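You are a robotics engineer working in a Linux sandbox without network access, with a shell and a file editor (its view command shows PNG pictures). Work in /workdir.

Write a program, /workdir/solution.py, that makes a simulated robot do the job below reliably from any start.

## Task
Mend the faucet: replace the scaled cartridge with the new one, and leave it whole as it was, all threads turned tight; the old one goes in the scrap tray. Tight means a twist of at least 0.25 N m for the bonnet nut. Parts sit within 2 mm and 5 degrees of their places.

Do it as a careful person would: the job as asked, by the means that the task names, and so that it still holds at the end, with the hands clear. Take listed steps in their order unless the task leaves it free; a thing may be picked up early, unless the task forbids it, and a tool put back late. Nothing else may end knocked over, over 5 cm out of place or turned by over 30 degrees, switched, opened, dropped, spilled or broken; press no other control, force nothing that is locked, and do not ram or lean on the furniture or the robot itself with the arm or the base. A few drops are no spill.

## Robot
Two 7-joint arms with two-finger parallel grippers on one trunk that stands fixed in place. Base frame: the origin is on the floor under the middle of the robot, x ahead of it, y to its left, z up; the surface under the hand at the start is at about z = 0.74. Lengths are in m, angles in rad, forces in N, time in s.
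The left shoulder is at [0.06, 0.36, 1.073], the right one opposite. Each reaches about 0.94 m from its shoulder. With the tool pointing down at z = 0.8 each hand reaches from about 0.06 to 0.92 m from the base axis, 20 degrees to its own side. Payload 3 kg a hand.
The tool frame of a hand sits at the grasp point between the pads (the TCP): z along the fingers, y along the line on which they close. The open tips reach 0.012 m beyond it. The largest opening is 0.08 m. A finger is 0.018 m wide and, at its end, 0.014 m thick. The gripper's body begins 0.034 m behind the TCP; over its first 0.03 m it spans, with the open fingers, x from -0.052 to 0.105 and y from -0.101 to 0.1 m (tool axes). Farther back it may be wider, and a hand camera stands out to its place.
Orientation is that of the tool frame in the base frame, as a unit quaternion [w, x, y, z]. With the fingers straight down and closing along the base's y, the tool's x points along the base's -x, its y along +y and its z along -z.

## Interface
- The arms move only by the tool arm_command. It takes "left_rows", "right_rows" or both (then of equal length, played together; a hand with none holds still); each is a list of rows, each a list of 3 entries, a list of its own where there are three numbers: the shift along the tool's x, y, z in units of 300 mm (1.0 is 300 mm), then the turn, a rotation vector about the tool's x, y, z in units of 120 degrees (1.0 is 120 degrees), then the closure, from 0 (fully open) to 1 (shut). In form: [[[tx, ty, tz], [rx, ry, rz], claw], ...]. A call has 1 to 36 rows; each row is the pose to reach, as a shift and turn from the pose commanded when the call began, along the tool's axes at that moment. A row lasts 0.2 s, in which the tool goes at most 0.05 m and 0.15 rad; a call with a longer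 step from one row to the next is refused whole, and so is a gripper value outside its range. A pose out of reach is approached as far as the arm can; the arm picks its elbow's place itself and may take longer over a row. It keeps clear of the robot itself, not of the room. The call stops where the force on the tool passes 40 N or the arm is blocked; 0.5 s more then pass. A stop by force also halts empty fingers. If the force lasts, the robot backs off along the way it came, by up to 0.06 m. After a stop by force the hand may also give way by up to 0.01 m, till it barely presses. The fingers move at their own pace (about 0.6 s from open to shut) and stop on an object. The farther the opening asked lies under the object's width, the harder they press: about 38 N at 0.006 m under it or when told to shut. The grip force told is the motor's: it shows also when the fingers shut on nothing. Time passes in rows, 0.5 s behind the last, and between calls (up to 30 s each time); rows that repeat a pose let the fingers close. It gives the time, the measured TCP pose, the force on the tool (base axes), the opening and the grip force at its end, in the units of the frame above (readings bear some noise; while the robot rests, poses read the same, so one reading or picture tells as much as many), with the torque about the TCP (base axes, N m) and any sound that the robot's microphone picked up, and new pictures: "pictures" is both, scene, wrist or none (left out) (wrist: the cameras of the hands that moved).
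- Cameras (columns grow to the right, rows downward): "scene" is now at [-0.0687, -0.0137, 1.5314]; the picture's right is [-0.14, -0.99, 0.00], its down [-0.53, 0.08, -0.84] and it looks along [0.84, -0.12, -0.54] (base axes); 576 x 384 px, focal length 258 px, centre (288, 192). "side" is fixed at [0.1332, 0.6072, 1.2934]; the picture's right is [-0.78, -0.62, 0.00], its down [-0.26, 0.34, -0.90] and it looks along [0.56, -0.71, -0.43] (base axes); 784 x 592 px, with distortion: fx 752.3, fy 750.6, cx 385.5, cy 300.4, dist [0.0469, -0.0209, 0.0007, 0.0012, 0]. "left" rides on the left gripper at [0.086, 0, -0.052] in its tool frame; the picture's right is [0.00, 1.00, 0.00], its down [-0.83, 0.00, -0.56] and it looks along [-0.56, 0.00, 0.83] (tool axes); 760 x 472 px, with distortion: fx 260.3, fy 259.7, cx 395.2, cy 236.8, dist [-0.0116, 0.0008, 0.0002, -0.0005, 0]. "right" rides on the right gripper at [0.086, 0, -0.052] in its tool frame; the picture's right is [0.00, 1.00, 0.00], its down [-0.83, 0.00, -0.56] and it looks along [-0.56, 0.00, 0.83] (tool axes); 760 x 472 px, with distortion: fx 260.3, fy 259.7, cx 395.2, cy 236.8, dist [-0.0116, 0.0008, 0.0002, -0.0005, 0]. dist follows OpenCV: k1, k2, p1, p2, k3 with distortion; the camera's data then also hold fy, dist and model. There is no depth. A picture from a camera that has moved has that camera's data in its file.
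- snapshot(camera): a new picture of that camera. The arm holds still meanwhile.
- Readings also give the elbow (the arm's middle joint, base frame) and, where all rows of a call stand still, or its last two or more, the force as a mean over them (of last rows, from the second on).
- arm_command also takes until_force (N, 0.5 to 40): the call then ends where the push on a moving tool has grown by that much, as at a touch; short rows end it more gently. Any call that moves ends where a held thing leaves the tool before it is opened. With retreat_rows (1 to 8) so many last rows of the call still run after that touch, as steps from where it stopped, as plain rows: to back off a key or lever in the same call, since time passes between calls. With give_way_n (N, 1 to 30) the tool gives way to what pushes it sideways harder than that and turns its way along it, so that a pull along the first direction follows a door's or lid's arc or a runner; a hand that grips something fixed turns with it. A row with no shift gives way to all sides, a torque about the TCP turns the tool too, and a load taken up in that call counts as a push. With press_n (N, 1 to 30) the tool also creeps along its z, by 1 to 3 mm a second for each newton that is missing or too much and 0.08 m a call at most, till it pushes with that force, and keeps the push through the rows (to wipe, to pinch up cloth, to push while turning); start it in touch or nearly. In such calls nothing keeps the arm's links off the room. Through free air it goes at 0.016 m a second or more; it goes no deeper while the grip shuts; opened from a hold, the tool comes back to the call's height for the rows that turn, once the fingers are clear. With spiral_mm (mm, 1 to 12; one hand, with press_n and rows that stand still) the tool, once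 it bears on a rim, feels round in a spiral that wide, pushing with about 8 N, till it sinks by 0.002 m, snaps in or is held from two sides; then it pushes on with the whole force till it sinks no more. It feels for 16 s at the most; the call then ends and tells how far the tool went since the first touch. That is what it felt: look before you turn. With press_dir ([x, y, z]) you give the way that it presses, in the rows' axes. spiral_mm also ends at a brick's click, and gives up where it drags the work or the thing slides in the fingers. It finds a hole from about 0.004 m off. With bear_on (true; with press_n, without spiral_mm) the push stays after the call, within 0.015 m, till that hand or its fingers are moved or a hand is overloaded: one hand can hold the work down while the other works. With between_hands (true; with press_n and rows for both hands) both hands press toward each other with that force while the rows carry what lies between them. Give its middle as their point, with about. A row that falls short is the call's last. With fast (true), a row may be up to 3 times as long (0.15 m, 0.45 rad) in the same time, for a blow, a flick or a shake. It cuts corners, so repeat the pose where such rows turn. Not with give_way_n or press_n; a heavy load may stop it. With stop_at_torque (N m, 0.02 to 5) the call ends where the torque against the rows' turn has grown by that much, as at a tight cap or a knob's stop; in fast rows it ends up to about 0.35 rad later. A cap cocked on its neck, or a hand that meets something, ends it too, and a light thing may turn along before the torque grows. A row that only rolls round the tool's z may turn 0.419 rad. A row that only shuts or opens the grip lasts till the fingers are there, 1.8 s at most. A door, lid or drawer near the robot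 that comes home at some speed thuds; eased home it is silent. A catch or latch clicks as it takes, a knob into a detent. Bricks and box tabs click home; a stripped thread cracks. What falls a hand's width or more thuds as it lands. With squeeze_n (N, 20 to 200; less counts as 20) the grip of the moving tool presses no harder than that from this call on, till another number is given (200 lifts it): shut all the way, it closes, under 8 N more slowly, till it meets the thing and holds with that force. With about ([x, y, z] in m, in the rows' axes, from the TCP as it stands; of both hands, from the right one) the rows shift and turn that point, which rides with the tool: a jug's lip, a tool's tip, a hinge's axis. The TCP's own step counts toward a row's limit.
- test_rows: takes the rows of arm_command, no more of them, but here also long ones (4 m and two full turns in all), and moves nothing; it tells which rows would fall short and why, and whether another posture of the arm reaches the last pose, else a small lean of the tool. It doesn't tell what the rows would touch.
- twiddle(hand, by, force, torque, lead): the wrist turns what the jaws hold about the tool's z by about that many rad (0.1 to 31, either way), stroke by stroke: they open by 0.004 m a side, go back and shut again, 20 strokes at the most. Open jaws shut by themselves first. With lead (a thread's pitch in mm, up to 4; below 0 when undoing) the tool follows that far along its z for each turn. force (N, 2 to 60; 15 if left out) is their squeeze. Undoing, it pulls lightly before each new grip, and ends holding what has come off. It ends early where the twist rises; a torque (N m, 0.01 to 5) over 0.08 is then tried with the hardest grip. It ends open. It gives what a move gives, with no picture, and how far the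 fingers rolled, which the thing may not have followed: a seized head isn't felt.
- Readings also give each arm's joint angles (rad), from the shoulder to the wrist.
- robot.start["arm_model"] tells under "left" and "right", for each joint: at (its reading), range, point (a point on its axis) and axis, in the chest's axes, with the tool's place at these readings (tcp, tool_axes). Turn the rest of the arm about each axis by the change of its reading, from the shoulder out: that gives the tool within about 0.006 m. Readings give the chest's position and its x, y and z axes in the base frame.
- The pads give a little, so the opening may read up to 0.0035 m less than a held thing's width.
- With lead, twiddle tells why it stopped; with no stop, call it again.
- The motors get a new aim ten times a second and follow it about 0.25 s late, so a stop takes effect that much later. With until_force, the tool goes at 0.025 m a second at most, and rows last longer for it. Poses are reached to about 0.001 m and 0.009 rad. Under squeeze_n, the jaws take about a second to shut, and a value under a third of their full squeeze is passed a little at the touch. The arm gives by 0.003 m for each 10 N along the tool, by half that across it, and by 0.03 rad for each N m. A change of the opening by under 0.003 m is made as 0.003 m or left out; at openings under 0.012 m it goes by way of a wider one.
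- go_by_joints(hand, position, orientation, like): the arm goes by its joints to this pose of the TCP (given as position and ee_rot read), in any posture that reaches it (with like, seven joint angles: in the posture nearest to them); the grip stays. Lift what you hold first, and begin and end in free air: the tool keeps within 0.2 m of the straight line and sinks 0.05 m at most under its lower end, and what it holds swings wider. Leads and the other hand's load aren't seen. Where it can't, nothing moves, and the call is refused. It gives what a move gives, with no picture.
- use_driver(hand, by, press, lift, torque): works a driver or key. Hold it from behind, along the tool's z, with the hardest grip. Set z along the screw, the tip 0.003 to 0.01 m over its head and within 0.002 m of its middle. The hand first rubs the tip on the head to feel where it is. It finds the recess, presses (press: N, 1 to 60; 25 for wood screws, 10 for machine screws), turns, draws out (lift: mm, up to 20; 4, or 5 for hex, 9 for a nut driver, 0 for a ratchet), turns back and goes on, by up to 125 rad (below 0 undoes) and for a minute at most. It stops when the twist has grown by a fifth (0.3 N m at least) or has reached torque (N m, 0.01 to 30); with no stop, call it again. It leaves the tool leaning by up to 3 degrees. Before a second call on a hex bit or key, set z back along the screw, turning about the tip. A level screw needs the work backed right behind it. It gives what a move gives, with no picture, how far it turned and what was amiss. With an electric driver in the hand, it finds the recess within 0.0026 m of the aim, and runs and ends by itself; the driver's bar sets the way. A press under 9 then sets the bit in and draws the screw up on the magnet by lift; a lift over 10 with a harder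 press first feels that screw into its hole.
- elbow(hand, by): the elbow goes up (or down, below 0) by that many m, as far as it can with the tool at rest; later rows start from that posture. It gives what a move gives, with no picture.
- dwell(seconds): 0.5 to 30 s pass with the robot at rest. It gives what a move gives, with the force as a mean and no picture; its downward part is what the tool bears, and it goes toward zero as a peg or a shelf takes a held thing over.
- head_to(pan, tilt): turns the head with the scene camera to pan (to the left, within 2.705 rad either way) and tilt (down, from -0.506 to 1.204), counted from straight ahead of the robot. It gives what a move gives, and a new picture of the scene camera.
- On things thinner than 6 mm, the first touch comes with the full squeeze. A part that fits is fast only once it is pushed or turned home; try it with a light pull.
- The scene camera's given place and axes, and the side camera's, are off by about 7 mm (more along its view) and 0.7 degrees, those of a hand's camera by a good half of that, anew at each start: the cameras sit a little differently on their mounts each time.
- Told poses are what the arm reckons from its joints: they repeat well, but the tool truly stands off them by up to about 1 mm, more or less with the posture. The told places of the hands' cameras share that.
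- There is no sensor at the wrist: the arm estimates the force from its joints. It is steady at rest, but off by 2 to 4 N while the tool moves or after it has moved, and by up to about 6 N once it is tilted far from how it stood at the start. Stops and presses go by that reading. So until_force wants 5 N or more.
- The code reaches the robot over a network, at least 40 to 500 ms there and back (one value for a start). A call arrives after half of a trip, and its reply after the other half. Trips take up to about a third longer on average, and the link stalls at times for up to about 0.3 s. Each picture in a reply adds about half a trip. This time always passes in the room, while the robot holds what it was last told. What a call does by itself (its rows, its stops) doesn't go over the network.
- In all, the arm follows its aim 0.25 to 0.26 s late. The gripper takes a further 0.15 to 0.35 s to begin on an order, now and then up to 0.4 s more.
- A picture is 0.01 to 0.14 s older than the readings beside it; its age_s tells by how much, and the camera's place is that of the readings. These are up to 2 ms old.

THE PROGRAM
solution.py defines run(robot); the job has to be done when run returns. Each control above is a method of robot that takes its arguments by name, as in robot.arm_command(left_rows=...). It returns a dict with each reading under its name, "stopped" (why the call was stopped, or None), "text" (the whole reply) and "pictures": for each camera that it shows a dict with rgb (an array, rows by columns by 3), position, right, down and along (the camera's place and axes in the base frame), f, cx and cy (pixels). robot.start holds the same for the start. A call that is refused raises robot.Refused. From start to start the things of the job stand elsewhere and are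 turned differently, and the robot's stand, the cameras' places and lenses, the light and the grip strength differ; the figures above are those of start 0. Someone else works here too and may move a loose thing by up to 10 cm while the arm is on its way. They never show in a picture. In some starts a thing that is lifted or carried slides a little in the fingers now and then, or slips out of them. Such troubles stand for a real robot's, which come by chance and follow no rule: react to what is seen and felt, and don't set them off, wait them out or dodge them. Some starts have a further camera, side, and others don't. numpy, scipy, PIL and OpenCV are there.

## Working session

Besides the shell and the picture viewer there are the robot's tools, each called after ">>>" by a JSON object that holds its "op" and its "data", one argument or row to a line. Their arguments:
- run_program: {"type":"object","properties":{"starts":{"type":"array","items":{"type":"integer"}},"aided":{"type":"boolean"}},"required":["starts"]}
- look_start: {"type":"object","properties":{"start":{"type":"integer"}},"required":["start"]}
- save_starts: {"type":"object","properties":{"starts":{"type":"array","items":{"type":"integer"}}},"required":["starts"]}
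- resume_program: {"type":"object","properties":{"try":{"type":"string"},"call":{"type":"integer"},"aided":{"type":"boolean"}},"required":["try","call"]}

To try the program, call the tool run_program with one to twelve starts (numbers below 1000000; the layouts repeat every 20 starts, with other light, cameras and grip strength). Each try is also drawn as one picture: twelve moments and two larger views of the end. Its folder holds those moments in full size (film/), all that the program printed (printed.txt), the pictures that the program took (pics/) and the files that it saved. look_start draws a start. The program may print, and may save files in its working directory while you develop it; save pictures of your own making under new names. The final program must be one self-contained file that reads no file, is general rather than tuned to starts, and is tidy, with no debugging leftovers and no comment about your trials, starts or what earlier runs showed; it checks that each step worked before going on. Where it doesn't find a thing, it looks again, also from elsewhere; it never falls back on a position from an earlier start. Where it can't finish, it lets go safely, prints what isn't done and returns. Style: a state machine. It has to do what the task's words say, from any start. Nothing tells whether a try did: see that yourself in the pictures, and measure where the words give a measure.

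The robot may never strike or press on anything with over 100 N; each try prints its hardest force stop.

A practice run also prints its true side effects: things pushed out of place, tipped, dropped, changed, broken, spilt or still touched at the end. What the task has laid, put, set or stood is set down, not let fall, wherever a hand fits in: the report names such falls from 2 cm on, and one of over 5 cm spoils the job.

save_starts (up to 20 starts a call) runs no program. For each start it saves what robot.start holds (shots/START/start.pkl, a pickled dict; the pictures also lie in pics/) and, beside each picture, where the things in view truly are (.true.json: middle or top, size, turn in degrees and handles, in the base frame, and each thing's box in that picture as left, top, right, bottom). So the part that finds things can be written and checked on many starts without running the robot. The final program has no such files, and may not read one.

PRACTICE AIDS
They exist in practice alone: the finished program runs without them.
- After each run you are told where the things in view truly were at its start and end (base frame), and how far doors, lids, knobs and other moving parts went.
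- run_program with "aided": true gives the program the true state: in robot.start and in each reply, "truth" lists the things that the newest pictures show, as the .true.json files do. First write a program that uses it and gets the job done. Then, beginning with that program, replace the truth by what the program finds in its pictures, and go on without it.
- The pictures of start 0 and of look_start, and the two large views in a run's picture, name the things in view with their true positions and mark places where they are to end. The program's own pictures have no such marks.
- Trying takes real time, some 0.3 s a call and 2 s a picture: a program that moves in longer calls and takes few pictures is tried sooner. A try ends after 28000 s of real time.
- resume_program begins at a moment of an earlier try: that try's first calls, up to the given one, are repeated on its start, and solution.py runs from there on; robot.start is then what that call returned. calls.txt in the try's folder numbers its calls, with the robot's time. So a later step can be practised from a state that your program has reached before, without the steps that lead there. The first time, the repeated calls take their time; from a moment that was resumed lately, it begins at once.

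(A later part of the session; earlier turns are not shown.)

```bash
cd /workdir && cat src/d_scene.py
```

```text
# ---------------------------------------------------------------------------------------------
# What is known of the bench
# ---------------------------------------------------------------------------------------------

TABLE_GUESS = 0.74
BENCH = ((0.25, 1.0), (-0.62, 0.62))      # the ranges of x and y in which things are looked for
SURE, LIKELY, HUNCH = 0.45, 0.38, 0.25    # how well an outline has to match
SOCKET = upright(0.085 * UP, math.pi / 2)
STEM_TOP = 0.150
BLOCK_TOP, BOARD_TOP, TRAY_FLOOR = 0.0215, 0.012, 0.004
SHOVE = 0.06
LEAST_PITCH, MOST_PITCH = -0.9, 0.6       # beyond these the hand would touch the table


def on_bench(point):
    return all(low < value < high for value, (low, high) in zip(point, BENCH))


def lean_of(grasp):
    """The angle, about the closing line, between the axis of a held part and the hand's."""
    return math.atan2(grasp.R[0, 2], -grasp.R[2, 2])


def is_endwise(grasp):
    """Whether a part is held by its two ends."""
    return abs(grasp.R[1, 2]) > 0.7


def tips_at(point, yaw, pitch):
    """The hand over a point, so that the lowest corners of its fingertips are level with it."""
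    return hand_pose(point, yaw, pitch).raised(0.012 * math.cos(pitch) + 0.009 * abs(math.sin(pitch)))


Grip = collections.namedtuple("Grip", "tool width cost")


class Part:
    """A part of the faucet.

    seat is its pose in the faucet's frame, and entry how far above that it first meets the faucet.
    top and waist are the (height, width) in mm at which it is gripped when it stands and when it
    does not.  sides is from how many sides it can be gripped standing, and leans are the turns
    about y and x with which it may come to rest.
    """
    sides, leans = 24, [(tilt, 0) for tilt in np.linspace(0, math.pi, 7)]

    def __init__(self, name, model, seat, entry, top, waist):
        self.name, self.model, self.seat, self.entry = name, model, seat, entry
        self.top, self.waist = np.multiply(top, MM), np.multiply(waist, MM)
        self.seated, self.pose, self.failed_grips = True, None, []

    @property
    def stands(self):
        return self.pose.tilt < 0.3

    def sits_on(self, seat):
        return math.dist(self.pose.p, seat.p) < 0.003 and self.pose.tilt < 0.06

    def middle(self, pose):
        return pose.to_world(self.model.middle)

    def lowest(self, pose):
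        return pose.to_world(self.model.skin)[:, 2].min()

    def footing(self, pose):
        """The point under the part's middle at the height of its lowest point."""
        return np.array([*self.middle(pose)[:2], self.lowest(pose)])

    def settled(self, pose):
        """The pose into which the part tips when it is let go: standing, lying or upturned."""
        tipped = pose.turned(wrap(pose.tilt, math.pi / 2) * unit(np.cross(pose.R[:, 2], UP)), self.middle(pose))
        return tipped.raised(self.lowest(pose) - self.lowest(tipped))

    def rests(self, spot):
        """For each way in which the part may stand or lie, its poses on a spot."""
        for a, b in self.leans:
            pose = Pose(R=turn(a * Y) @ turn(b * X))
            pose = pose.shifted(-self.footing(pose))
            yield [upright(spot, yaw) @ pose for yaw in round_about(1 if self.sides > 4 and a % math.pi == 0 else 24)]

    def holds(self):
        """Where the part can be gripped as it now is: (height on its axis, width, hand yaws, cost)."""
        if self.stands:
            return [(*self.top, self.pose.yaw + round_about(self.sides), 0)]
        yaws = round_about(self.sides) if self.pose.tilt > 2.8 else bearing(self.pose.R[:, 2]) + round_about(2)
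        return [(self.waist[0] if self.pose.tilt < 2.2 else 0.012, self.waist[1], yaws, 0)]

    def grips(self, table):
        """The grips that hold the part where it is, with the closing line level."""
        for height, width, yaws, cost in self.holds():
            point = self.pose.to_world(height * UP)
            point[2] = max(point[2], table + (0.013 if self.stands else 0.018))
            for yaw, pitch in itertools.product(yaws, np.arange(LEAST_PITCH, MOST_PITCH + 0.01, 0.15)):
                yield Grip(tips_at(point - 0.012 * UP, yaw, pitch), width, cost)

    def squared(self, grasp):
        """A pose in the tool frame, put right as shut fingers do it: centred and square to the closing line."""
        axis = grasp.R[:, 2]
        axes = turn(np.cross(axis, unit(axis * (Y if is_endwise(grasp) else X + UP)))) @ grasp.R
        if self.sides == 4 and np.linalg.norm(grasp.p) > 0.048:
            axes = axes @ turn(wrap(bearing(axes[1]), math.pi / 2) * UP)
        return Pose(self.middle(grasp) * (X + UP) - axes @ self.model.middle, axes)

    def placings(self, grasp, spot, tilt, slack):
        """Tool poses at which the held part rests on a spot with its axis at that tilt, give or take the slack."""
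        wanted = wrap(tilt - (math.pi / 2 if is_endwise(grasp) else lean_of(grasp)))
        pitch = np.clip(wanted, LEAST_PITCH, MOST_PITCH)
        tools = [hand_pose(spot, yaw, pitch) for yaw in round_about(12)] if abs(wanted - pitch) < slack else []
        return [tool.shifted(spot - self.footing(tool @ grasp)) for tool in tools]


class Cartridge(Part):
    sides, leans = 4, [(tilt, 0) for tilt in (0, 0.6, 1.15, math.pi / 2, 2.0)]

    def holds(self):
        """One that lies can also be gripped nearer to its foot, by its ends, or by its collar or stem."""
        if self.stands:
            return super().holds()
        (height, width), length = self.waist, self.model.high[2]
        yaws = bearing(self.pose.R[:, 2]) + round_about(2)
        ends = [(length / 2, length, yaws + math.pi / 2, 1)] if abs(self.pose.R[2, 2]) < 0.2 else []
        narrow = [(0.049, 0.025, yaws, 0.8), (0.0575, self.top[1], yaws, 1), (*self.top, yaws, 1.2)]
        return [(share * height, width, yaws, (1 - share) / 2) for share in (1, 0.65, 0.25)] + ends + narrow


class Handle(Part):
    sides, leans = 2, [(0, 0), (-0.2, 0), (-0.06, math.pi), (-0.4, math.pi), (0.2, math.pi / 2), (0.2, -math.pi / 2)]

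    def sits_on(self, seat):
        return super().sits_on(seat) and abs(wrap(self.pose.yaw - seat.yaw)) < math.radians(5)

    def holds(self):
        """One that has fallen over is gripped by its rim, in line with the lever, to be turned about that."""
        if self.pose.tilt < 0.6:
            skews = (0,) if self.seated else (0, -0.4, 0.4, -0.75, 0.75)
            return [(*self.top, self.pose.yaw + skew + round_about(2), 2 * abs(skew)) for skew in skews]
        across = self.pose.yaw + math.pi / 2 if self.pose.tilt > 2.6 else bearing(self.pose.R[:, 2])
        return [(*self.waist, across + round_about(2), 0)]

    def placings(self, grasp, spot, tilt, slack):
        """Gripped by its rim it is stood on its edge, or just over that, and tips onto its base by itself."""
        if tilt or abs(grasp.R[1, 0]) < 0.85:
            return super().placings(grasp, spot, tilt, slack)
        tools = super().placings(grasp, spot, math.copysign(0.3, lean_of(grasp)), slack)
        return [tool.raised(max(0, spot[2] + 0.015 - tool.p[2])) for tool in tools]


class Scene:
    """Where the faucet, its parts and the things around it are."""

    def __init__(self):
        self.old = Cartridge("scaled cartridge", OLD, SOCKET, 0.022, (61.5, 9), (27, 35))
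        self.new = Cartridge("new cartridge", NEW, SOCKET, 0.022, (61.5, 9), (27, 35))
        self.nut = Part("bonnet nut", NUT, upright(0.096 * UP), 0.012, (24.5, 48), (19, 48))
        self.dome = Part("trim dome", DOME, upright(0.092 * UP), 0.030, (28.5, 55), (24, 55))
        self.handle = Handle("handle", HANDLE, upright(0.135 * UP), 0.015, (14.5, 42), (1, 42))
        self.parts = [self.old, self.new, self.nut, self.dome, self.handle]
        self.new.seated = False
        self.faucet = self.tray = self.board = self.leaflet = None
        self.is_part_missing = False

    @property
    def table(self):
        return TABLE_GUESS if self.faucet is None else self.faucet.p[2]

    def seat(self, part):
        return self.faucet @ part.seat

    def assembly(self):
        """The faucet with the parts that now sit on it."""
        model = BODY
        for part in self.parts:
            if part.seated:
                model = model.plus(part.model, part.seat)
        return model

    def things(self, *but):
        """All that is known to stand on the table, as (model, pose)."""
        known = [(BODY, self.faucet), (SPOUT_END, self.faucet), (TRAY, self.tray), (BOARD, self.board),
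                 (LEAFLET, self.leaflet)] + [(part.model, part.pose) for part in self.parts if part not in but]
        return [(model, pose) for model, pose in known if pose is not None]

    @contextlib.contextmanager
    def supposing(self, part, elsewhere):
        """The scene as it will be once a part is elsewhere, or picked up if that is None."""
        pose, part.pose = part.pose, elsewhere
        try:
            yield
        finally:
            part.pose = pose

    def occupied(self, points, margin, *but):
        return np.any([model.holds(pose.to_local(points), margin) for model, pose in self.things(*but)], axis=0)

    def is_free(self, points, margin, floor=0.0):
        """Whether points are clear of all things.  A part that is missing may be on top of the faucet."""
        if self.is_part_missing and PERCH.holds(self.faucet.to_local(points), margin).any():
            return False
        return points[:, 2].min() > self.table + floor - 2 * MM and not self.occupied(points, margin).any()

    def on_faucet(self, part, pose=None):
        return np.linalg.norm(self.faucet.to_local(part.middle(pose or part.pose))[:2]) < 0.03

    def is_apart(self, part, pose):
        return not self.occupied(pose.to_world(part.model.skin), 0.015, part).any()

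    def is_possible(self, part, pose):
        """Whether a part at a pose would be on the faucet, or else mostly outside the table and all things."""
        skin = pose.to_world(part.model.skin)
        buried = self.occupied(skin, -2 * MM, part) | (skin[:, 2] < self.table - 0.006)
        return self.on_faucet(part, pose) or buried.mean() < 0.35

    def in_tray(self, part):
        x, y, z = self.tray.to_local(part.middle(part.pose))
        return abs(x) < 0.05 and abs(y) < 0.07 and z < 0.045

    def room(self, points, height, *but):
        """How far each point is, over the ground, from the nearest thing that is at least that high."""
        walls = np.vstack([pose.to_world(model.skin) for model, pose in self.things(*but)])
        return cKDTree(walls[walls[:, 2] > self.table + height, :2]).query(points[..., :2])[0]

    def free_spots(self, view):
        """Places of bare table, the handiest and roomiest first."""
        handiest = self.faucet.p - 0.15 * X
        spots = handiest + lattice((140, 400, 0), (20, 20, 1))
        spots = spots[(spots[:, 0] > 0.42) & (self.room(spots, 0.003) > 0.055)]
        costs = np.linalg.norm(spots - handiest, axis=1) + 6 * np.maximum(0.085 - self.room(spots, 0.018), 0)
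        chosen, patch = [], lattice((45, 45, 0), (9, 9, 1))
        for spot in spots[costs.argsort()]:
            apart = all(np.linalg.norm(spot - other) > 0.06 for other in chosen)
            if apart and (view.share_of("table", spot + patch) or 0) > 0.7:
                chosen.append(spot)
        return chosen[:8]

    def shoves(self, part):
        """Lines along which fingertips can push a part toward more room, as (start, way), the best first."""
        skin, middle = part.pose.to_world(part.model.skin), part.middle(part.pose)
        angles = round_about(16)
        ends = middle + SHOVE * np.array([heading(angle) for angle in angles])
        for angle in angles[np.argsort(0.02 * np.cos(angles) - self.room(ends, 0.02, part))]:
            if any(self.occupied(skin + share * SHOVE * heading(angle), -MM, part).mean() > 0.02 for share in (0.3, 1)):
                continue
            for lane, height in itertools.product((0, 0.015, -0.015, 0.03, -0.03, 0.06, -0.06), (0.006, 0.024)):
                line = upright([*middle[:2], self.table + height], angle) @ Pose(lane * Y)
                x, y, z = line.to_local(skin).T
                ahead = x[(np.abs(y) < 0.008) & (z > 0.004)]
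                if len(ahead):
                    yield line.to_world((ahead.min() - 0.018) * X), heading(angle)

    def set_faucet(self, pose):
        """A slight lean of the fitted model is the camera's; what counts is the axis at the top."""
        top = 0.125 * UP
        self.faucet = upright(pose.to_world(top) - top, pose.yaw)
        for part in self.parts:
            if part.seated:
                part.pose = self.seat(part)

    def track_faucet(self, view):
        """Bring the faucet's pose up to date from a view; False if it isn't seen near its last place."""
        model = self.assembly()
        view = view.among((p.model, p.pose) for p in self.parts if not p.seated and p.pose is not None)
        is_close = np.linalg.norm(view.camera.pose.p - self.faucet.p) < 0.33
        freedom = dict(shift=(3, 3, 2 if is_close else 0.05), twist=(0.3, 0.3, 3))
        near = fit(model, self.faucet, [view], **freedom)
        guesses = [self.faucet.rolled(angle) for angle in np.arange(-4, 5) * 0.05]
        wide = seek(model, guesses, view, lattice((24, 24, 0), (1.5, 1.5, 1)), keep=2, **freedom)
        match, pose = max((view.match(model, near), near), wide, key=lambda entry: entry[0])
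        if match >= SURE:
            self.set_faucet(pose)
        return match >= SURE

    def find_faucet(self, view):
        """Look for the faucet wherever something shines."""
        model, spots = self.assembly(), []
        for middle, _ in view.blobs("shine", self.table + 0.09, 1e-5, 4e-3):
            if on_bench(middle) and all(np.linalg.norm(middle - spot) > 0.04 for spot in spots):
                spots.append(middle)
        column = Model(*BODY.solids[1:3], *[Placed(p.model.solids[0], p.seat) for p in self.parts if p.seated])
        shifts = lattice((60, 60, 0), (2, 2, 1))
        rough = []
        for spot in spots:
            guess = upright([spot[0], spot[1], self.table])
            scores = view.sweep(column, guess, shifts)
            rough.append((scores.max(), guess.p + shifts[scores.argmax()]))
        found = [seek(model, [upright(p, yaw) for yaw in round_about(48)], view, lattice((6, 6, 0), (2, 2, 1)),
                      keep=2, shift=(4, 4, 2), twist=(0.3, 0.3, 5))
                 for _, p in sorted(rough, key=lambda entry: -entry[0])[:4]]
        match, pose = max(found, key=lambda entry: entry[0], default=(0, None))
        if match >= SURE:
            self.set_faucet(pose)
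        return match >= SURE

    def find_flat(self, view, model, colour, z):
        """The pose of the tray or the board, from its patch of colour."""
        size = model.high[:2] - model.low[:2]
        for _, rim in view.blobs(colour, self.table + z, 0.6 * size.prod(), 1.7 * size.prod(), gap=7):
            centre, sides, angle = cv2.minAreaRect(np.float32(rim[:, :2]))
            if on_bench(centre) and (np.abs(np.sort(sides) - size) < 0.045).all():
                yaw = math.radians(angle + (90 if sides[0] > sides[1] else 0))
                guesses = [upright([*centre, self.table], yaw + a) for a in (-0.08, 0, 0.08)]
                match, pose = seek(model, guesses, view.among([(BODY, self.faucet)]), lattice((24, 24, 0), (2, 2, 1)),
                                   keep=2, shift=(6, 6, 0.3), twist=(0.1, 0.1, 4))
                return pose if match > 0.3 else guesses[1]
        return None

    def find_leaflet(self, view):
        """The leaflet leans back from the line where its white meets the table."""
        bright = cv2.morphologyEx(view.mask("white") & view.mask("shine"), cv2.MORPH_OPEN, np.ones((3, 3), np.uint8))
        x, y = np.meshgrid(np.arange(0.55, 1.15, 0.004), np.arange(-0.75, 0.55, 0.01))
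        floor = np.stack([x, y, 0 * x + self.table], -1)
        pixels = view.camera.project(floor)
        seen = view.among(self.things()[:2]).shows(floor.reshape(-1, 3)).reshape(x.shape)
        white, green = (sample(np.float32(mask), pixels) * seen for mask in (bright, view.mask("table") & ~bright))
        edge = (green[:, :-6] + green[:, 1:-5] > 1.5) & (white[:, 4:-2] < 0.5) & (white[:, 5:-1] + white[:, 6:] > 1.2)
        foot, best = floor[:, 4:-2][edge], ([], 0.0)
        for yaw in np.arange(-0.7, 0.7, 0.02):
            depth = foot @ heading(yaw)
            for line in np.abs(depth - depth[:, None]) < 0.004:
                if line.sum() > len(best[0]):
                    best = np.flatnonzero(line), yaw
        if len(best[0]) < 15:
            return None
        guess = upright(np.median(foot[best[0]], axis=0), best[1])
        return seek(LEAFLET, [guess], view, lattice((6, 150, 0), (3, 2, 1)) @ guess.R.T,
                    shift=(5, 10, 0.3), twist=(0.1, 0.1, 2))[1]

    def survey(self, view):
        """Note the things that only stand by, as far as the view shows them."""
        self.tray = self.find_flat(view, TRAY, "red", 0.025) or self.tray
        self.board = self.find_flat(view, BOARD, "wood", BOARD_TOP) or self.board
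        self.leaflet = self.find_leaflet(view) or self.leaflet

    def shows_tray(self, view):
        """Whether the tray is still in its place: red within its rim and not around it."""
        view = view.among(self.things()[:2] + [(p.model, p.pose) for p in self.parts if p.pose is not None])
        grid = lattice((90, 110, 0), (5, 5, 1))
        beyond = (np.abs(grid[:, :2]) - TRAY.high[:2]).max(1)
        within = view.share_of("red", self.tray.to_world(grid[beyond < -0.01] + 0.02 * UP))
        around = view.among([(TRAY, self.tray)]).share_of("red", self.tray.to_world(grid[beyond > 0.012]))
        return (within or 0) > 0.7 and (around or 0) < 0.15

    def rating(self, part, view, pose):
        """How well a part at a pose explains the view, by outline and colour."""
        return view.match(part.model, pose) * min(1.0, 0.3 + view.colour_match(part.model, pose))

    def best_roll(self, part, views, pose, count):
        """Turn a cartridge about its axis till its rib and square stem fit the views."""
        barrel, keys = Model(*part.model.solids[:2]), Model(*part.model.solids[2:])

        def evidence(rolled):
            total = 0.0
            for view in views:
                behind = view.among([(barrel, rolled)])
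                total += (behind.support(keys, rolled) - 0.3).sum()
                total -= 20 * (behind.share_of("blue", rolled.to_world(keys.skins[1] * [1, 0.6, 1])) or 0.0)
            return total
        return max((pose.rolled(angle) for angle in round_about(count)), key=evidence)

    def clearance(self, part, pose):
        """How high a part is over what lies under its lowest points: block, board, tray or table."""
        skin = pose.to_world(part.model.skin)
        lowest = skin[:, 2].min()
        sole = skin[skin[:, 2] < lowest + 2 * MM] * (X + Y)
        levels = (level for level in self.table + np.array([BLOCK_TOP, BOARD_TOP, TRAY_FLOOR])
                  if self.occupied(sole + (level - MM) * UP, 0, *self.parts).mean() > 0.4)
        return lowest - next(levels, self.table)

    def grounded(self, part, pose, views):
        """Pictures tell depth poorly, so a part that seems to be sunk into the ground is set on it."""
        depth = -self.clearance(part, pose)
        if depth < 0.003:
            return pose
        return seek(part.model, [pose.raised(depth)], views[-1], lattice((12, 12, 0), (1, 1, 1)),
                    shift=(2, 2, 0.3), twist=(1, 1, 2))[1]

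    def refine(self, part, pose, views):
        """Fit a loose part near a pose to the views, of which the last is the closest: (rating, pose)."""
        views = [view.among(self.things(part)) for view in views]
        freedom = dict(shift=(4, 4, 4), twist=(4, 4, 8))
        near = fit(part.model, pose, views[-1:], reach=4, **freedom)
        match, wide = seek(part.model, [pose], views[-1], lattice((15, 15, 9), (1, 1, 3)), **freedom)
        pose = wide if match > views[-1].match(part.model, near) + 0.03 else near
        if isinstance(part, Handle):
            rolled = [pose.rolled(angle) for angle in round_about(48)]
            rolled = [other for other in rolled if part.lowest(other) > min(part.lowest(pose), self.table) - 0.006]
            other = seek(part.model, rolled, views[-1], lattice((2, 2, 0), (1, 1, 1)), keep=4, **freedom)[1]
            pose = max(pose, other, key=lambda one: sum((view.support(part.model, one) - 0.3).sum() for view in views))
        pose = fit(part.model, pose, views, reach=4, **freedom)
        if isinstance(part, Cartridge):
            pose = fit(part.model, self.best_roll(part, views, pose, 36), views, reach=3, **freedom)
        pose = self.grounded(part, pose, views)
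        rating = self.rating(part, views[-1], pose)
        return rating, upright(part.middle(pose) - part.model.middle, pose.yaw) if pose.tilt < 0.06 else pose

    def track(self, part, views):
        """Bring a part's pose up to date; False if the last view doesn't show it about there."""
        if part.seated:
            return self.track_faucet(views[-1])
        rating, pose = self.refine(part, part.pose, views)
        if rating >= LIKELY:
            part.pose = pose
        return rating >= LIKELY

    def track_held(self, part, view, tool, grasp):
        """How a part now sits in the fingers; as before, unless the view shows otherwise."""
        guess, axes = tool @ grasp, tool.R
        freedom = dict(shift=(2, 0.5, 3), twist=(0.5, 4, 5), axes=axes)
        near = fit(part.model, guess, [view], **freedom)
        guesses = [guess.turned(angle * axes[:, 1], tool.p) for angle in np.arange(-5, 6) * 0.12]
        wide = seek(part.model, guesses, view, lattice((12, 0, 18), (1, 1, 1)) @ axes.T, **freedom)
        doubt = 0.02 + 0.15 * np.linalg.norm(wide[1].R[:, 2] - guess.R[:, 2])
        match, pose = wide if wide[0] > view.match(part.model, near) + doubt else (view.match(part.model, near), near)
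        if isinstance(part, Cartridge) and not self.occupied(pose.to_world(part.model.skin), 0.004).any():
            pose = self.best_roll(part, [view], pose, 4)
        return part.squared(tool.inverse() @ pose) if match >= LIKELY else grasp

    def perched(self, part, view):
        """Poses that a part may have on top of the faucet: on its axis, or caught there askew."""
        seat, rise = self.seat(part), (STEM_TOP - part.seat.p[2]) / 2
        rolls = round_about(24 if part is self.handle else 1)
        on_axis, astray = lattice((4, 4, rise / MM + 2), (2, 2, 2)), lattice((24, 24, rise / MM), (2, 2, 7))
        kinds = [(0, 1, on_axis), (0, 1, astray), (0.3, 6, astray)]
        if part is not self.handle:
            kinds += [(tilt, 12, astray) for tilt in (0.6, 0.9, 1.25, 1.6)]
        poses = [seek(part.model, [seat.rolled(roll).turned(tilt * heading(angle), part.middle(seat)).raised(rise)
                                   for angle in round_about(sides) for roll in rolls],
                      view, shifts, shift=(4, 4, 4), twist=(7, 7, 10))[1] for tilt, sides, shifts in kinds]
        return [pose for pose in poses if part.middle(pose)[2] > part.middle(seat)[2] - 0.006]

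    def strewn(self, part, view, spot, rise):
        """Poses that a part may have near a spot, on the table or up to rise mm above it."""
        poses = [seek(part.model, rests, view, lattice((30, 30, rise / 2), (2, 2, 9)), keep=2,
                      shift=(6, 6, 1 + rise / 3), twist=(5, 5, 10))[1]
                 for rests in part.rests([spot[0], spot[1], self.table + rise / 2 * MM])]
        return [pose for pose in poses
                if view.shows(pose.to_world(part.model.skin)).mean() > 0.4 and self.is_possible(part, pose)]

    def likeliest(self, part, view, poses, count):
        rated = sorted(((self.rating(part, view, pose), pose) for pose in poses), key=lambda entry: -entry[0])
        return [pose for rating, pose in rated[:count] if rating > HUNCH]

    def is_on_table(self, view, point):
        """Whether what shows around a point, apart from the known things, is the table's top."""
        ring = np.array([[*(point + 0.065 * heading(angle))[:2], self.table] for angle in round_about(48)])
        share = view.share_of("table", ring)
        return share is None or share > 0.3

    def candidates(self, part, view):
        """Where a view from high up may show a lost part, the likeliest places first."""
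        view = view.among(self.things(part))
        x, y = np.meshgrid(np.arange(*BENCH[0], 0.003), np.arange(*BENCH[1], 0.003))
        spots = view.clutter(np.stack([x, y, 0 * x + self.table + 0.02], -1))
        places = [self.perched(part, view)] + [self.strewn(part, view, spot, 6) for spot in spots
                                               if self.is_on_table(view, spot)]
        found = [pose for poses in places for pose in self.likeliest(part, view, poses, 1)]
        return sorted(found, key=lambda pose: np.linalg.norm(pose.p - self.faucet.p) - self.rating(part, view, pose))

    def identify(self, part, guess, views):
        """The pose of a part that close views show near a guess; None if they don't."""
        def rating(pose, view):
            """The views may disagree by a few millimetres."""
            aligned = seek(part.model, [pose], view, lattice((4, 4, 0), (1, 1, 1)), shift=(1, 1, 1), twist=(1, 1, 1))
            return self.rating(part, view, aligned[1]) * self.is_possible(part, pose)

        guesses, middle = [guess], part.middle(guess)
        views = [view.among(self.things(part)) for view in views]
        for view in views:
            is_high = middle[2] > self.table + 0.07
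            poses = self.perched(part, view) if is_high else self.strewn(part, view, middle, 18)
            guesses += self.likeliest(part, view, poses, 3)
        fitted = [self.refine(part, pose, views)[1] for pose in guesses]
        ratings = [min(rating(pose, view) for view in views) for pose in fitted]
        return fitted[np.argmax(ratings)] if max(ratings) >= SURE else None
```

```bash
cd /workdir && cat src/f_skills.py
```

```text
# ---------------------------------------------------------------------------------------------
# Looking, fetching, placing and fastening
# ---------------------------------------------------------------------------------------------

PITCH, THREAD_TURNS = 0.0015, 4
STANDING, LYING, UPTURNED = (0,), (math.pi / 2, -math.pi / 2), (math.pi,)
SLACK = 0.36          # rad by which a part may be off upright or level when it is let go
TIGHT = 0.4           # N m, with a margin over the twist that is asked for

# tools(part, grasp, slack) gives the tool poses that put a held part there; suits(part, pose) sifts them.
Place = collections.namedtuple("Place", "tools suits", defaults=[lambda part, pose: True])


def swing(start, end):
    return abs(wrap(hand_yaw(end) - hand_yaw(start)))


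def is_over(hand, grip):
    return hand.aim.is_near(grip.tool.raised(0.05), 0.008, 0.14)


class Mechanic:
    """The skills that the job is made of.  Each raises Trouble if it does not work out."""

    def __init__(self, robot):
        self.robot, self.right, self.left = robot, Hand(robot, "right"), Hand(robot, "left")
        self.scene, self.overview = Scene(), None

    # Getting about

    def route(self, hand, goal):
        """Go up, across at the lowest height that is free, and down.  A load is not kept high for long."""
        skin = hand.skin(hand.width)
        if hand.held:
            skin = np.vstack([skin, hand.grasp.to_world(hand.held.model.skin)])

        def is_clear(pose):
            return self.scene.is_free(pose.to_world(skin), 0.012, floor=0.05 if far else 0.0)

        def is_open(start, end):
            return all(map(is_clear, hand.path(start, end, 0.015, 0.1)))

        far = np.linalg.norm((goal.p - hand.aim.p)[:2]) > 0.03
        for cruise in self.scene.table + np.arange(0.14 if far and not hand.held else 0.04, 0.42, 0.02):
            start, end = (pose.raised(max(0, cruise - pose.p[2])) for pose in (hand.aim, goal))
            if is_open(start, end):
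                hand.move(start)
                if hand.held and far:
                    across = [start, *hand.path(start, end, 0.015, 0.1)]
                    end = [end, *itertools.takewhile(is_clear, hand.path(end, goal, 0.01, 0.1))][-1]
                    hand.move(next((pose for pose in across if is_open(pose, end)), across[-1]), CARRY_STEP)
                hand.move(end, CARRY_STEP if hand.held else FREE_STEP)
                if end.p[2] > goal.p[2]:
                    hand.creep(goal)
                return
        raise Trouble(f"the {hand.name} hand has no free way")

    def travel(self, hand, goal, opening=OPENING):
        """Bring a hand to a pose, with the other one out of the way.  An empty one gets that opening."""
        other = self.left if hand is self.right else self.right
        if not other.aim.is_near(other.rest, 0.02, 0.2):
            self.route(other, other.rest)
        if not hand.held:
            hand.grip(opening)
            hand.unwind()
        self.route(hand, goal)

    def skirt_spout(self, hand):
        """Take a load round the front of the spout, under which it would be out of reach."""
        way = (self.scene.faucet.to_world(0.2 * X) - 0.15 * X - hand.aim.p) * (X + Y)
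        if self.scene.on_faucet(hand.held, hand.aim @ hand.grasp) and hand.reaches(hand.aim.shifted(way)):
            self.route(hand, hand.aim.shifted(way))

    def is_workable(self, hand, tool, width, margin):
        """Whether a hand at that opening can come down to a pose without touching anything."""
        poses = [tool.raised(height) for height in (0, 0.03, 0.06)]
        return (all(hand.reaches(pose) for pose in poses)
                and all(self.scene.is_free(pose.to_world(hand.skin(width)), margin) for pose in poses))

    # Looking

    def calibrate(self, hand):
        """Find the camera's true mount from the open fingertips, twice alike."""
        hand.grip(OPENING)
        found = []
        for yaw in (0, -0.3, 0.3, -0.6, 0.6, 0):
            hand.move(hand_pose([0.46, 0.42 * hand.side, 1.08], yaw))
            match, mount = calibrate(hand.picture(), mean_pose(hand.told_mounts))
            alike = [other for other in found if other.is_near(mount, MM, 0.01)]
            if match > SURE and alike:
                hand.mount = mean_pose(alike + [mount])
                return
            found.append(mount)
        raise Trouble(f"the {hand.name} camera does not show its fingers")

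    def lookouts(self, hands):
        """Views of the table from one high place after another."""
        for x, y, pitch in ((0.5, 0.15, 0), (0.68, 0.25, -0.4), (0.48, 0.36, -0.5), (0.62, 0.0, -0.3)):
            for hand in hands:
                self.travel(hand, hand_pose([x, y * hand.side, 1.07], 0, pitch))
                yield self.look(hand)

    def look(self, hand):
        """A view from where the hand is.  A part that it carries may have slid, so it is measured anew."""
        view = hand.view()
        if not hand.held:
            return view
        hand.grasp = self.scene.track_held(hand.held, view, hand.pose, hand.grasp)
        return view.among([(hand.held.model, hand.pose @ hand.grasp)])

    def find_faucet(self, hand):
        for view in self.lookouts([hand]):
            if (self.scene.faucet and self.scene.track_faucet(view)) or self.scene.find_faucet(view):
                self.scene.survey(view)
                return view
        raise Trouble("the faucet is not to be seen")

    def find_tray(self):
        for view in self.lookouts([self.left]):
            self.scene.survey(view)
            if self.scene.tray and self.scene.shows_tray(view):
                return
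        raise Trouble("the scrap tray is not to be seen")

    def close_views(self, part):
        """Up to two views of a part from nearby and from different sides."""
        point = part.middle(part.pose) + 0.005 * UP
        blockers = [] if self.scene.on_faucet(part) else self.scene.things(part)
        for hand in (self.right, self.left):
            facing, poses = bearing(point - hand.shoulder), []
            for aside, back, pitch in itertools.product((-0.6, 0.6, 0, -1.4, 1.4, 2.2), (0.01, 0.07), (0, 0.4)):
                yaw = facing - hand.side * aside
                pose = hand_pose(point - back * heading(yaw) + 0.11 * UP, yaw, pitch)
                eye = (pose @ hand.mount).p
                hidden = any(model.hides(at.to_local(point[None]), at.to_local(eye))[0] for model, at in blockers)
                apart = all(abs(wrap(yaw - hand_yaw(other))) > 0.5 for other in poses)
                if len(poses) < 2 and apart and not hidden and self.is_workable(hand, pose, OPENING, 0.015):
                    poses.append(pose)
            if poses:
                return [self.travel(hand, pose) or self.look(hand) for pose in poses]
        return []

    def locate(self, part):
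        """Search for a loose part whose place isn't known, first where it hasn't been looked for closely."""
        def visits(guess):
            return sum(math.dist(part.middle(guess), part.middle(other)) < 0.04 for other in examined)

        if part.pose is not None:
            return
        examined, self.scene.is_part_missing = [], True
        for view in self.lookouts([self.right, self.left]):
            if self.scene.track_faucet(view) or self.scene.find_faucet(view):
                self.scene.survey(view)
            for guess in sorted(self.scene.candidates(part, view), key=visits)[:2]:
                examined.append(guess)
                with self.scene.supposing(part, guess):
                    views = self.close_views(part)
                part.pose = self.scene.identify(part, guess, views) if views else None
                if part.pose is not None:
                    self.scene.is_part_missing = False
                    return
        raise Trouble(f"the {part.name} is not to be found")

    # Where a part can go

    def onto_faucet(self):
        def tools(part, grasp, slack):
            seats = [self.scene.seat(part).rolled(angle) for angle in round_about(24 if part is self.scene.nut else 1)]
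            return [tool for tool in (seat @ grasp.inverse() for seat in seats) if hand_tilt(tool) < 0.1 + slack]
        return Place(tools)

    def onto(self, spots, tilts):
        return Place(lambda part, grasp, slack: [tool for tilt in tilts for spot in spots
                                                 for tool in part.placings(grasp, spot, tilt, slack)])

    def onto_table(self, tilts=STANDING):
        return Place(self.onto(self.scene.free_spots(self.overview), tilts).tools, self.scene.is_apart)

    def into_tray(self):
        spots = [self.scene.tray.to_world(np.array([0, y, TRAY_FLOOR])) for y in (0, -0.025, 0.025)]
        return self.onto(spots, STANDING + LYING)

    def on_the_way(self, tilts, onward):
        """Resting on the table in such a way that the part can then go on to a place."""
        known = {}

        def suits(part, pose):
            way = pose.R[:, 2 if tilts is LYING else 0]
            key = (*np.round(part.footing(pose)[:2] / 0.02), round(bearing(way) / 0.26))
            if key not in known:
                with self.scene.supposing(part, pose):
                    plans = (self.plan(hand, part, onward, fussy=True) for hand in (self.right, self.left))
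                    known[key] = self.scene.is_apart(part, pose) and any(plans)
            return known[key]
        return Place(self.onto_table(tilts).tools, suits)

    def destination(self, hand, part, grasp, place, width, start):
        """The easiest tool pose, coming from start, at which a held part is at its place; or None.

        Until the part is in the hand, some slack is kept back for how it may then turn out to sit.
        """
        def cost(tool):
            return hand.effort(tool) + 0.5 * swing(start, tool) + 10 * np.linalg.norm(tool.p - tools[0].p)

        tools = place.tools(part, grasp, SLACK if hand.held else 0.65 * SLACK)
        for tool in sorted(filter(hand.reaches, tools), key=cost):
            if all(self.is_workable(hand, pose, width, 0.002) for pose in (tool, tool.backed(0.025))):
                if place.suits(part, part.settled(tool @ grasp)):
                    return tool
        return None

    def plan(self, hand, part, place, fussy=False):
        """The easiest grip from which a part can go to a place, and the opening for it; or None.

        A fussy plan takes only the plainest grips, with room to spare.
        """
        pose, on_faucet = part.pose, self.scene.on_faucet(part)
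        skin = pose.to_world(part.model.skin)

        def failures(grip):
            return sum(grip.tool.is_near(tool, 0.007, 0.5) for tool in part.failed_grips)

        def is_allowed(grip):
            is_askew = on_faucet and part is self.scene.nut and part.stands and hand_tilt(grip.tool) > 0.1
            return not is_askew and not (fussy and grip.cost) and failures(grip) < 3 and hand.reaches(grip.tool)

        def cost(grip):
            detour = 0 if is_over(hand, grip) else 0.5 + 0.3 * swing(hand.aim, grip.tool)
            return grip.cost + failures(grip) + detour + hand.effort(grip.tool)

        def options(margin, spare):
            for grip in grips:
                tool, opening = grip.tool, min(OPENING, grip.width + spare)
                widths = opening, min(opening, grip.width + 0.008)
                fits = not any(gripper(round(width / MM)).holds(tool.to_local(skin)).any() for width in widths)
                if fits and self.is_workable(hand, tool, opening, 0.002 if on_faucet else margin):
                    end = self.destination(hand, part, part.squared(tool.inverse() @ pose), place, opening, tool)
                    if end:
                        yield cost(grip) + 0.5 * hand.effort(end), grip, opening

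        grips = sorted(filter(is_allowed, part.grips(self.scene.table)), key=cost)
        for margin, spare in ((0.008, 0.024), (0.002, 0.024), (0.001, 0.012))[:1 if fussy else 3]:
            with self.scene.supposing(part, None):
                best = min(itertools.islice(options(margin, spare), 6), key=lambda option: option[0], default=None)
            if best:
                return best[1:]
        return None

    # Fetching

    def close_on(self, hand, part, grip, views=()):
        """With the open fingers about a part: look, centre them and shut them."""
        point = UP * part.pose.to_local(grip.tool.p)
        before = part.pose.to_world(point)
        if self.scene.track(part, [*views, self.look(hand)]):
            hand.creep(grip.tool.shifted(part.pose.to_world(point) - before))
        hand.grip(0)
        if not -0.005 < hand.width - grip.width < 0.008:
            raise Trouble(f"the fingers missed the {part.name}")

    def take(self, hand, part, place):
        """Pick a part up, or off the faucet, so that it can go to a place; False if no grip allows that."""
        views = []
        for _ in range(6):
            self.locate(part)
            planned = self.plan(hand, part, place)
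            if planned is None:
                return False
            grip, opening = planned
            if views and is_over(hand, grip):
                break
            self.travel(hand, grip.tool.raised(0.05))
            views = views[-1:] + [self.look(hand)]
            if not self.scene.track(part, views):
                views = []
                if part.seated:
                    self.find_faucet(hand)
                else:
                    part.pose = None
        else:
            raise Trouble(f"the {part.name} does not stay in its place")
        hand.grip(opening)
        hand.creep(grip.tool.raised(0.035))
        hand.creep(grip.tool)
        part.failed_grips.append(grip.tool)
        self.close_on(hand, part, grip, views)
        self.lift(hand, part)
        part.failed_grips.clear()
        return True

    def lift(self, hand, part):
        """Draw the gripped part up till it is clear; if it sticks, it is let back down."""
        on_faucet, part.seated = self.scene.on_faucet(part), False
        hand.grasp = part.squared(hand.pose.inverse() @ part.pose)
        if on_faucet and part is self.scene.nut:
            self.unscrew(hand, part)
        start = hand.aim
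        clear = self.scene.table + STEM_TOP + 0.015 - part.lowest(start @ hand.grasp) if on_faucet else 0.025
        stuck = on_faucet and hand.play(hand.path(start, start.raised(0.012), 0.001, 0.1))
        if stuck or hand.play(hand.path(hand.aim, start.raised(max(clear, 0.025)), 0.005, 0.1), until_force=12):
            hand.touch(start)
            raise Trouble(f"the {part.name} does not come free")
        hand.held, part.pose = part, None
        self.look(hand)

    def fetch(self, hand, part, place):
        """Take a part; one that lies badly for that is first set somewhere handier, upright if possible."""
        for _ in range(8):
            if self.take(hand, part, place):
                return
            standing, lying = self.onto_table(STANDING), self.onto_table(LYING)
            stages = standing, self.on_the_way(LYING, standing), lying, self.on_the_way(UPTURNED, lying)
            if not (any(self.shift(part, stage) for stage in stages) or self.shove(part)):
                break
        raise Trouble(f"there is no way to take the {part.name}")

    def shift(self, part, place):
        """Move a part to a place with either hand; False if neither can."""
        for hand in (self.right, self.left):
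            if self.take(hand, part, place):
                self.set_down(hand, place)
                return True
        return False

    def shove(self, part):
        """Push a part that is hemmed in along the table with the shut fingers; False if there is no room."""
        for (tip, way), hand in itertools.product(self.scene.shoves(part), (self.right, self.left)):
            starts = [tips_at(tip, yaw, pitch) for yaw in round_about(8) for pitch in (0, 0.3, 0.6, -0.45, -0.9)]
            for start in sorted(starts, key=hand.effort):
                stroke = [start.shifted(share * (SHOVE + 0.009) * way) for share in (1, 0.6, 0.3)]
                if self.is_workable(hand, start, 0, MM):
                    with self.scene.supposing(part, None):
                        is_clear = all(self.is_workable(hand, pose, 0, MM) for pose in stroke)
                    if is_clear:
                        self.travel(hand, start.raised(0.06), opening=0)
                        part.pose = None
                        for pose in (start, stroke[0], stroke[1], stroke[1].raised(0.06)):
                            hand.creep(pose)
                        return True
        return False

    # Placing

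    def spare_width(self, hand):
        return min(OPENING, hand.width + 0.024)

    def hover(self, hand, place, height):
        """Hold the carried part that far over its place; gives the view from there."""
        tool = self.destination(hand, hand.held, hand.grasp, place, self.spare_width(hand), hand.aim)
        if tool is None:
            raise Trouble(f"the {hand.held.name} can't be brought to its place")
        self.travel(hand, tool.raised(height))
        return self.look(hand)

    def nearest(self, hand, place):
        """Of the tool poses that put the carried part at a place, the one that the hand is over."""
        def distance(tool):
            return np.linalg.norm(tool.p - hand.aim.p) + 0.1 * np.linalg.norm(tool.R - hand.aim.R)
        tool = min(place.tools(hand.held, hand.grasp, 1.2 * SLACK), key=distance, default=None)
        if tool is None:
            raise Trouble(f"the {hand.held.name} has turned in the fingers")
        return tool

    def rest(self, hand):
        """Note that the carried part now rests where it is."""
        part, hand.held = hand.held, None
        part.pose = part.settled(hand.pose @ hand.grasp)
        return part

    def release(self, hand):
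        """Open the fingers, draw them back and go up."""
        hand.grip(self.spare_width(hand))
        hand.move(hand.aim.backed(0.025), 0.01)
        hand.move(hand.aim.raised(0.025), 0.015)
        hand.grip(OPENING)

    def let_go(self, hand):
        """Lower whatever is carried till it rests on something, and free the hand."""
        if hand.held:
            hand.touch(hand.aim.raised(self.scene.table - hand.aim.p[2]))
            hand.held = None
        if hand.closure > 0:
            self.release(hand)

    def set_down(self, hand, place):
        self.hover(hand, place, 0.025)
        self.lower(hand, place)

    def lower(self, hand, place):
        """Lower the carried part till it rests on what is under it, let go, and see that it stays."""
        tool = self.nearest(hand, place)
        hand.creep(tool.raised(0.02))
        hand.touch(tool.raised(-0.025))
        self.look(hand)
        if hand.pose.p[2] - self.nearest(hand, place).p[2] > 0.015:
            hand.move(hand.aim.raised(0.04))
            raise Trouble(f"something is in the way of the {hand.held.name}")
        part = self.rest(hand)
        self.release(hand)
        if not self.scene.track(part, [self.look(hand)]):
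            part.pose = None
            self.locate(part)

    def gap(self, hand):
        """How far above its seat the carried part is seen to be."""
        self.scene.track_faucet(self.look(hand))
        return (hand.pose @ hand.grasp).p[2] - self.scene.seat(hand.held).p[2]

    def offer(self, hand, part, rest):
        """Bring the carried part onto the faucet till it is at most that far above its seat."""
        top = part.entry if isinstance(part, Cartridge) else STEM_TOP - part.seat.p[2]
        if not self.scene.track_faucet(self.hover(hand, self.onto_faucet(), top + 0.02)):
            self.find_faucet(hand)
            if not self.scene.track_faucet(self.hover(hand, self.onto_faucet(), top + 0.02)):
                raise Trouble("the faucet is not where it was")
        hand.move(self.nearest(hand, self.onto_faucet()).raised(top + 0.012))
        hand.heard = ""
        if not hand.touch(self.nearest(hand, self.onto_faucet()).raised(part.entry + 0.007)):
            self.gap(hand)
            hand.move(self.nearest(hand, self.onto_faucet()).raised(part.entry + 0.005))
            hand.touch(self.nearest(hand, self.onto_faucet()).raised(-0.008))
        for _ in range(2):
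            gap = self.gap(hand)
            if gap > rest:
                hand.press(10, spiral_mm=3)
                gap = self.gap(hand)
            if gap > rest and part.sides <= 4:
                hand.press(8, 0.14 * np.sin(round_about(32)))
                gap = self.gap(hand)
            if gap < rest:
                return
        hand.move(hand.aim.raised(top + 0.02 - gap), 0.005)
        raise Trouble(f"the {part.name} does not go onto the faucet")

    # Fastening

    def regrip(self, hand, nut, winding):
        """Let go of the nut, turn the wrist back and take hold again."""
        hand.grip(nut.top[1] + 0.018)
        hand.roll(winding - hand.winding(hand.aim))
        tool = hand_pose(nut.pose.to_world(nut.top[0] * UP), hand_yaw(hand.aim))
        hand.move(tool)
        self.close_on(hand, nut, Grip(tool, nut.top[1], 0))

    def unscrew(self, hand, nut):
        """Turn the gripped nut to the left under a light pull, till it rises off its thread."""
        for stroke in range(2 * THREAD_TURNS + 2):
            if stroke:
                self.regrip(hand, nut, WRIST_SWING)
            hand.grasp, level = nut.squared(hand.pose.inverse() @ nut.pose), hand.pose.p[2]
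            angle = (hand.winding(hand.aim) + WRIST_SWING) / 3
            for _ in range(3):
                if hand.roll(-angle, 0.145, press_n=5, press_dir=[0, 0, -1]):
                    raise Trouble("the hand is stopped while it undoes the bonnet nut")
                if hand.pose.p[2] - level > 0.008:
                    return
        raise Trouble("the bonnet nut does not come off")

    def tighten(self, hand, nut):
        """Turn the nut to the right till it resists, and is then felt to bear the twist."""
        turned = 0.0
        for _ in range(3 * THREAD_TURNS):
            self.regrip(hand, nut, -WRIST_SWING)
            start = hand.winding(hand.pose)
            stopped = hand.roll(2 * WRIST_SWING - 0.4, 0.145, press_n=4, stop_at_torque=TIGHT)
            turned += hand.winding(hand.pose) - start
            if (stopped or turned > 2 * math.pi * THREAD_TURNS) and self.wrench(hand, nut) >= TIGHT:
                return
        raise Trouble("the bonnet nut does not get tight")

    def wrench(self, hand, nut):
        """Turn on in small steps, as hard as the fingers can, and let go; gives the twist that the nut bore."""
        twists = []
        for _ in range(7):
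            hand.play([hand.aim.rolled(0.055)] * 3)
            twists.append(hand.twist)
        hand.grip(nut.top[1] + 0.018)
        return max(twists) - hand.twist

    def press_home(self, hand, part):
        """Push a part that rests on its seat till it snaps in.  Let go under load, it could spring off again."""
        for force in (20, 30, 30):
            if "snap" not in hand.heard:
                hand.press(force)
        for force in (15, 5):
            hand.press(force)
        if "snap" not in hand.heard:
            raise Trouble(f"the {part.name} does not snap home")

    def confirm_seated(self, hand, part):
        """Let go of a fitted part, and see and hear that it stays in its place."""
        self.release(hand)
        view, former_seat = self.look(hand), self.scene.seat(part)
        self.scene.track_faucet(view)
        if not self.scene.track(part, [view]):
            part.pose = None
        has_popped = hand.heard.rfind("pop") > hand.heard.rfind("snap")
        if has_popped or part.pose is None or not any(map(part.sits_on, (former_seat, self.scene.seat(part)))):
            raise Trouble(f"the {part.name} does not sit in its place")
        part.seated, part.pose = True, self.scene.seat(part)
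```

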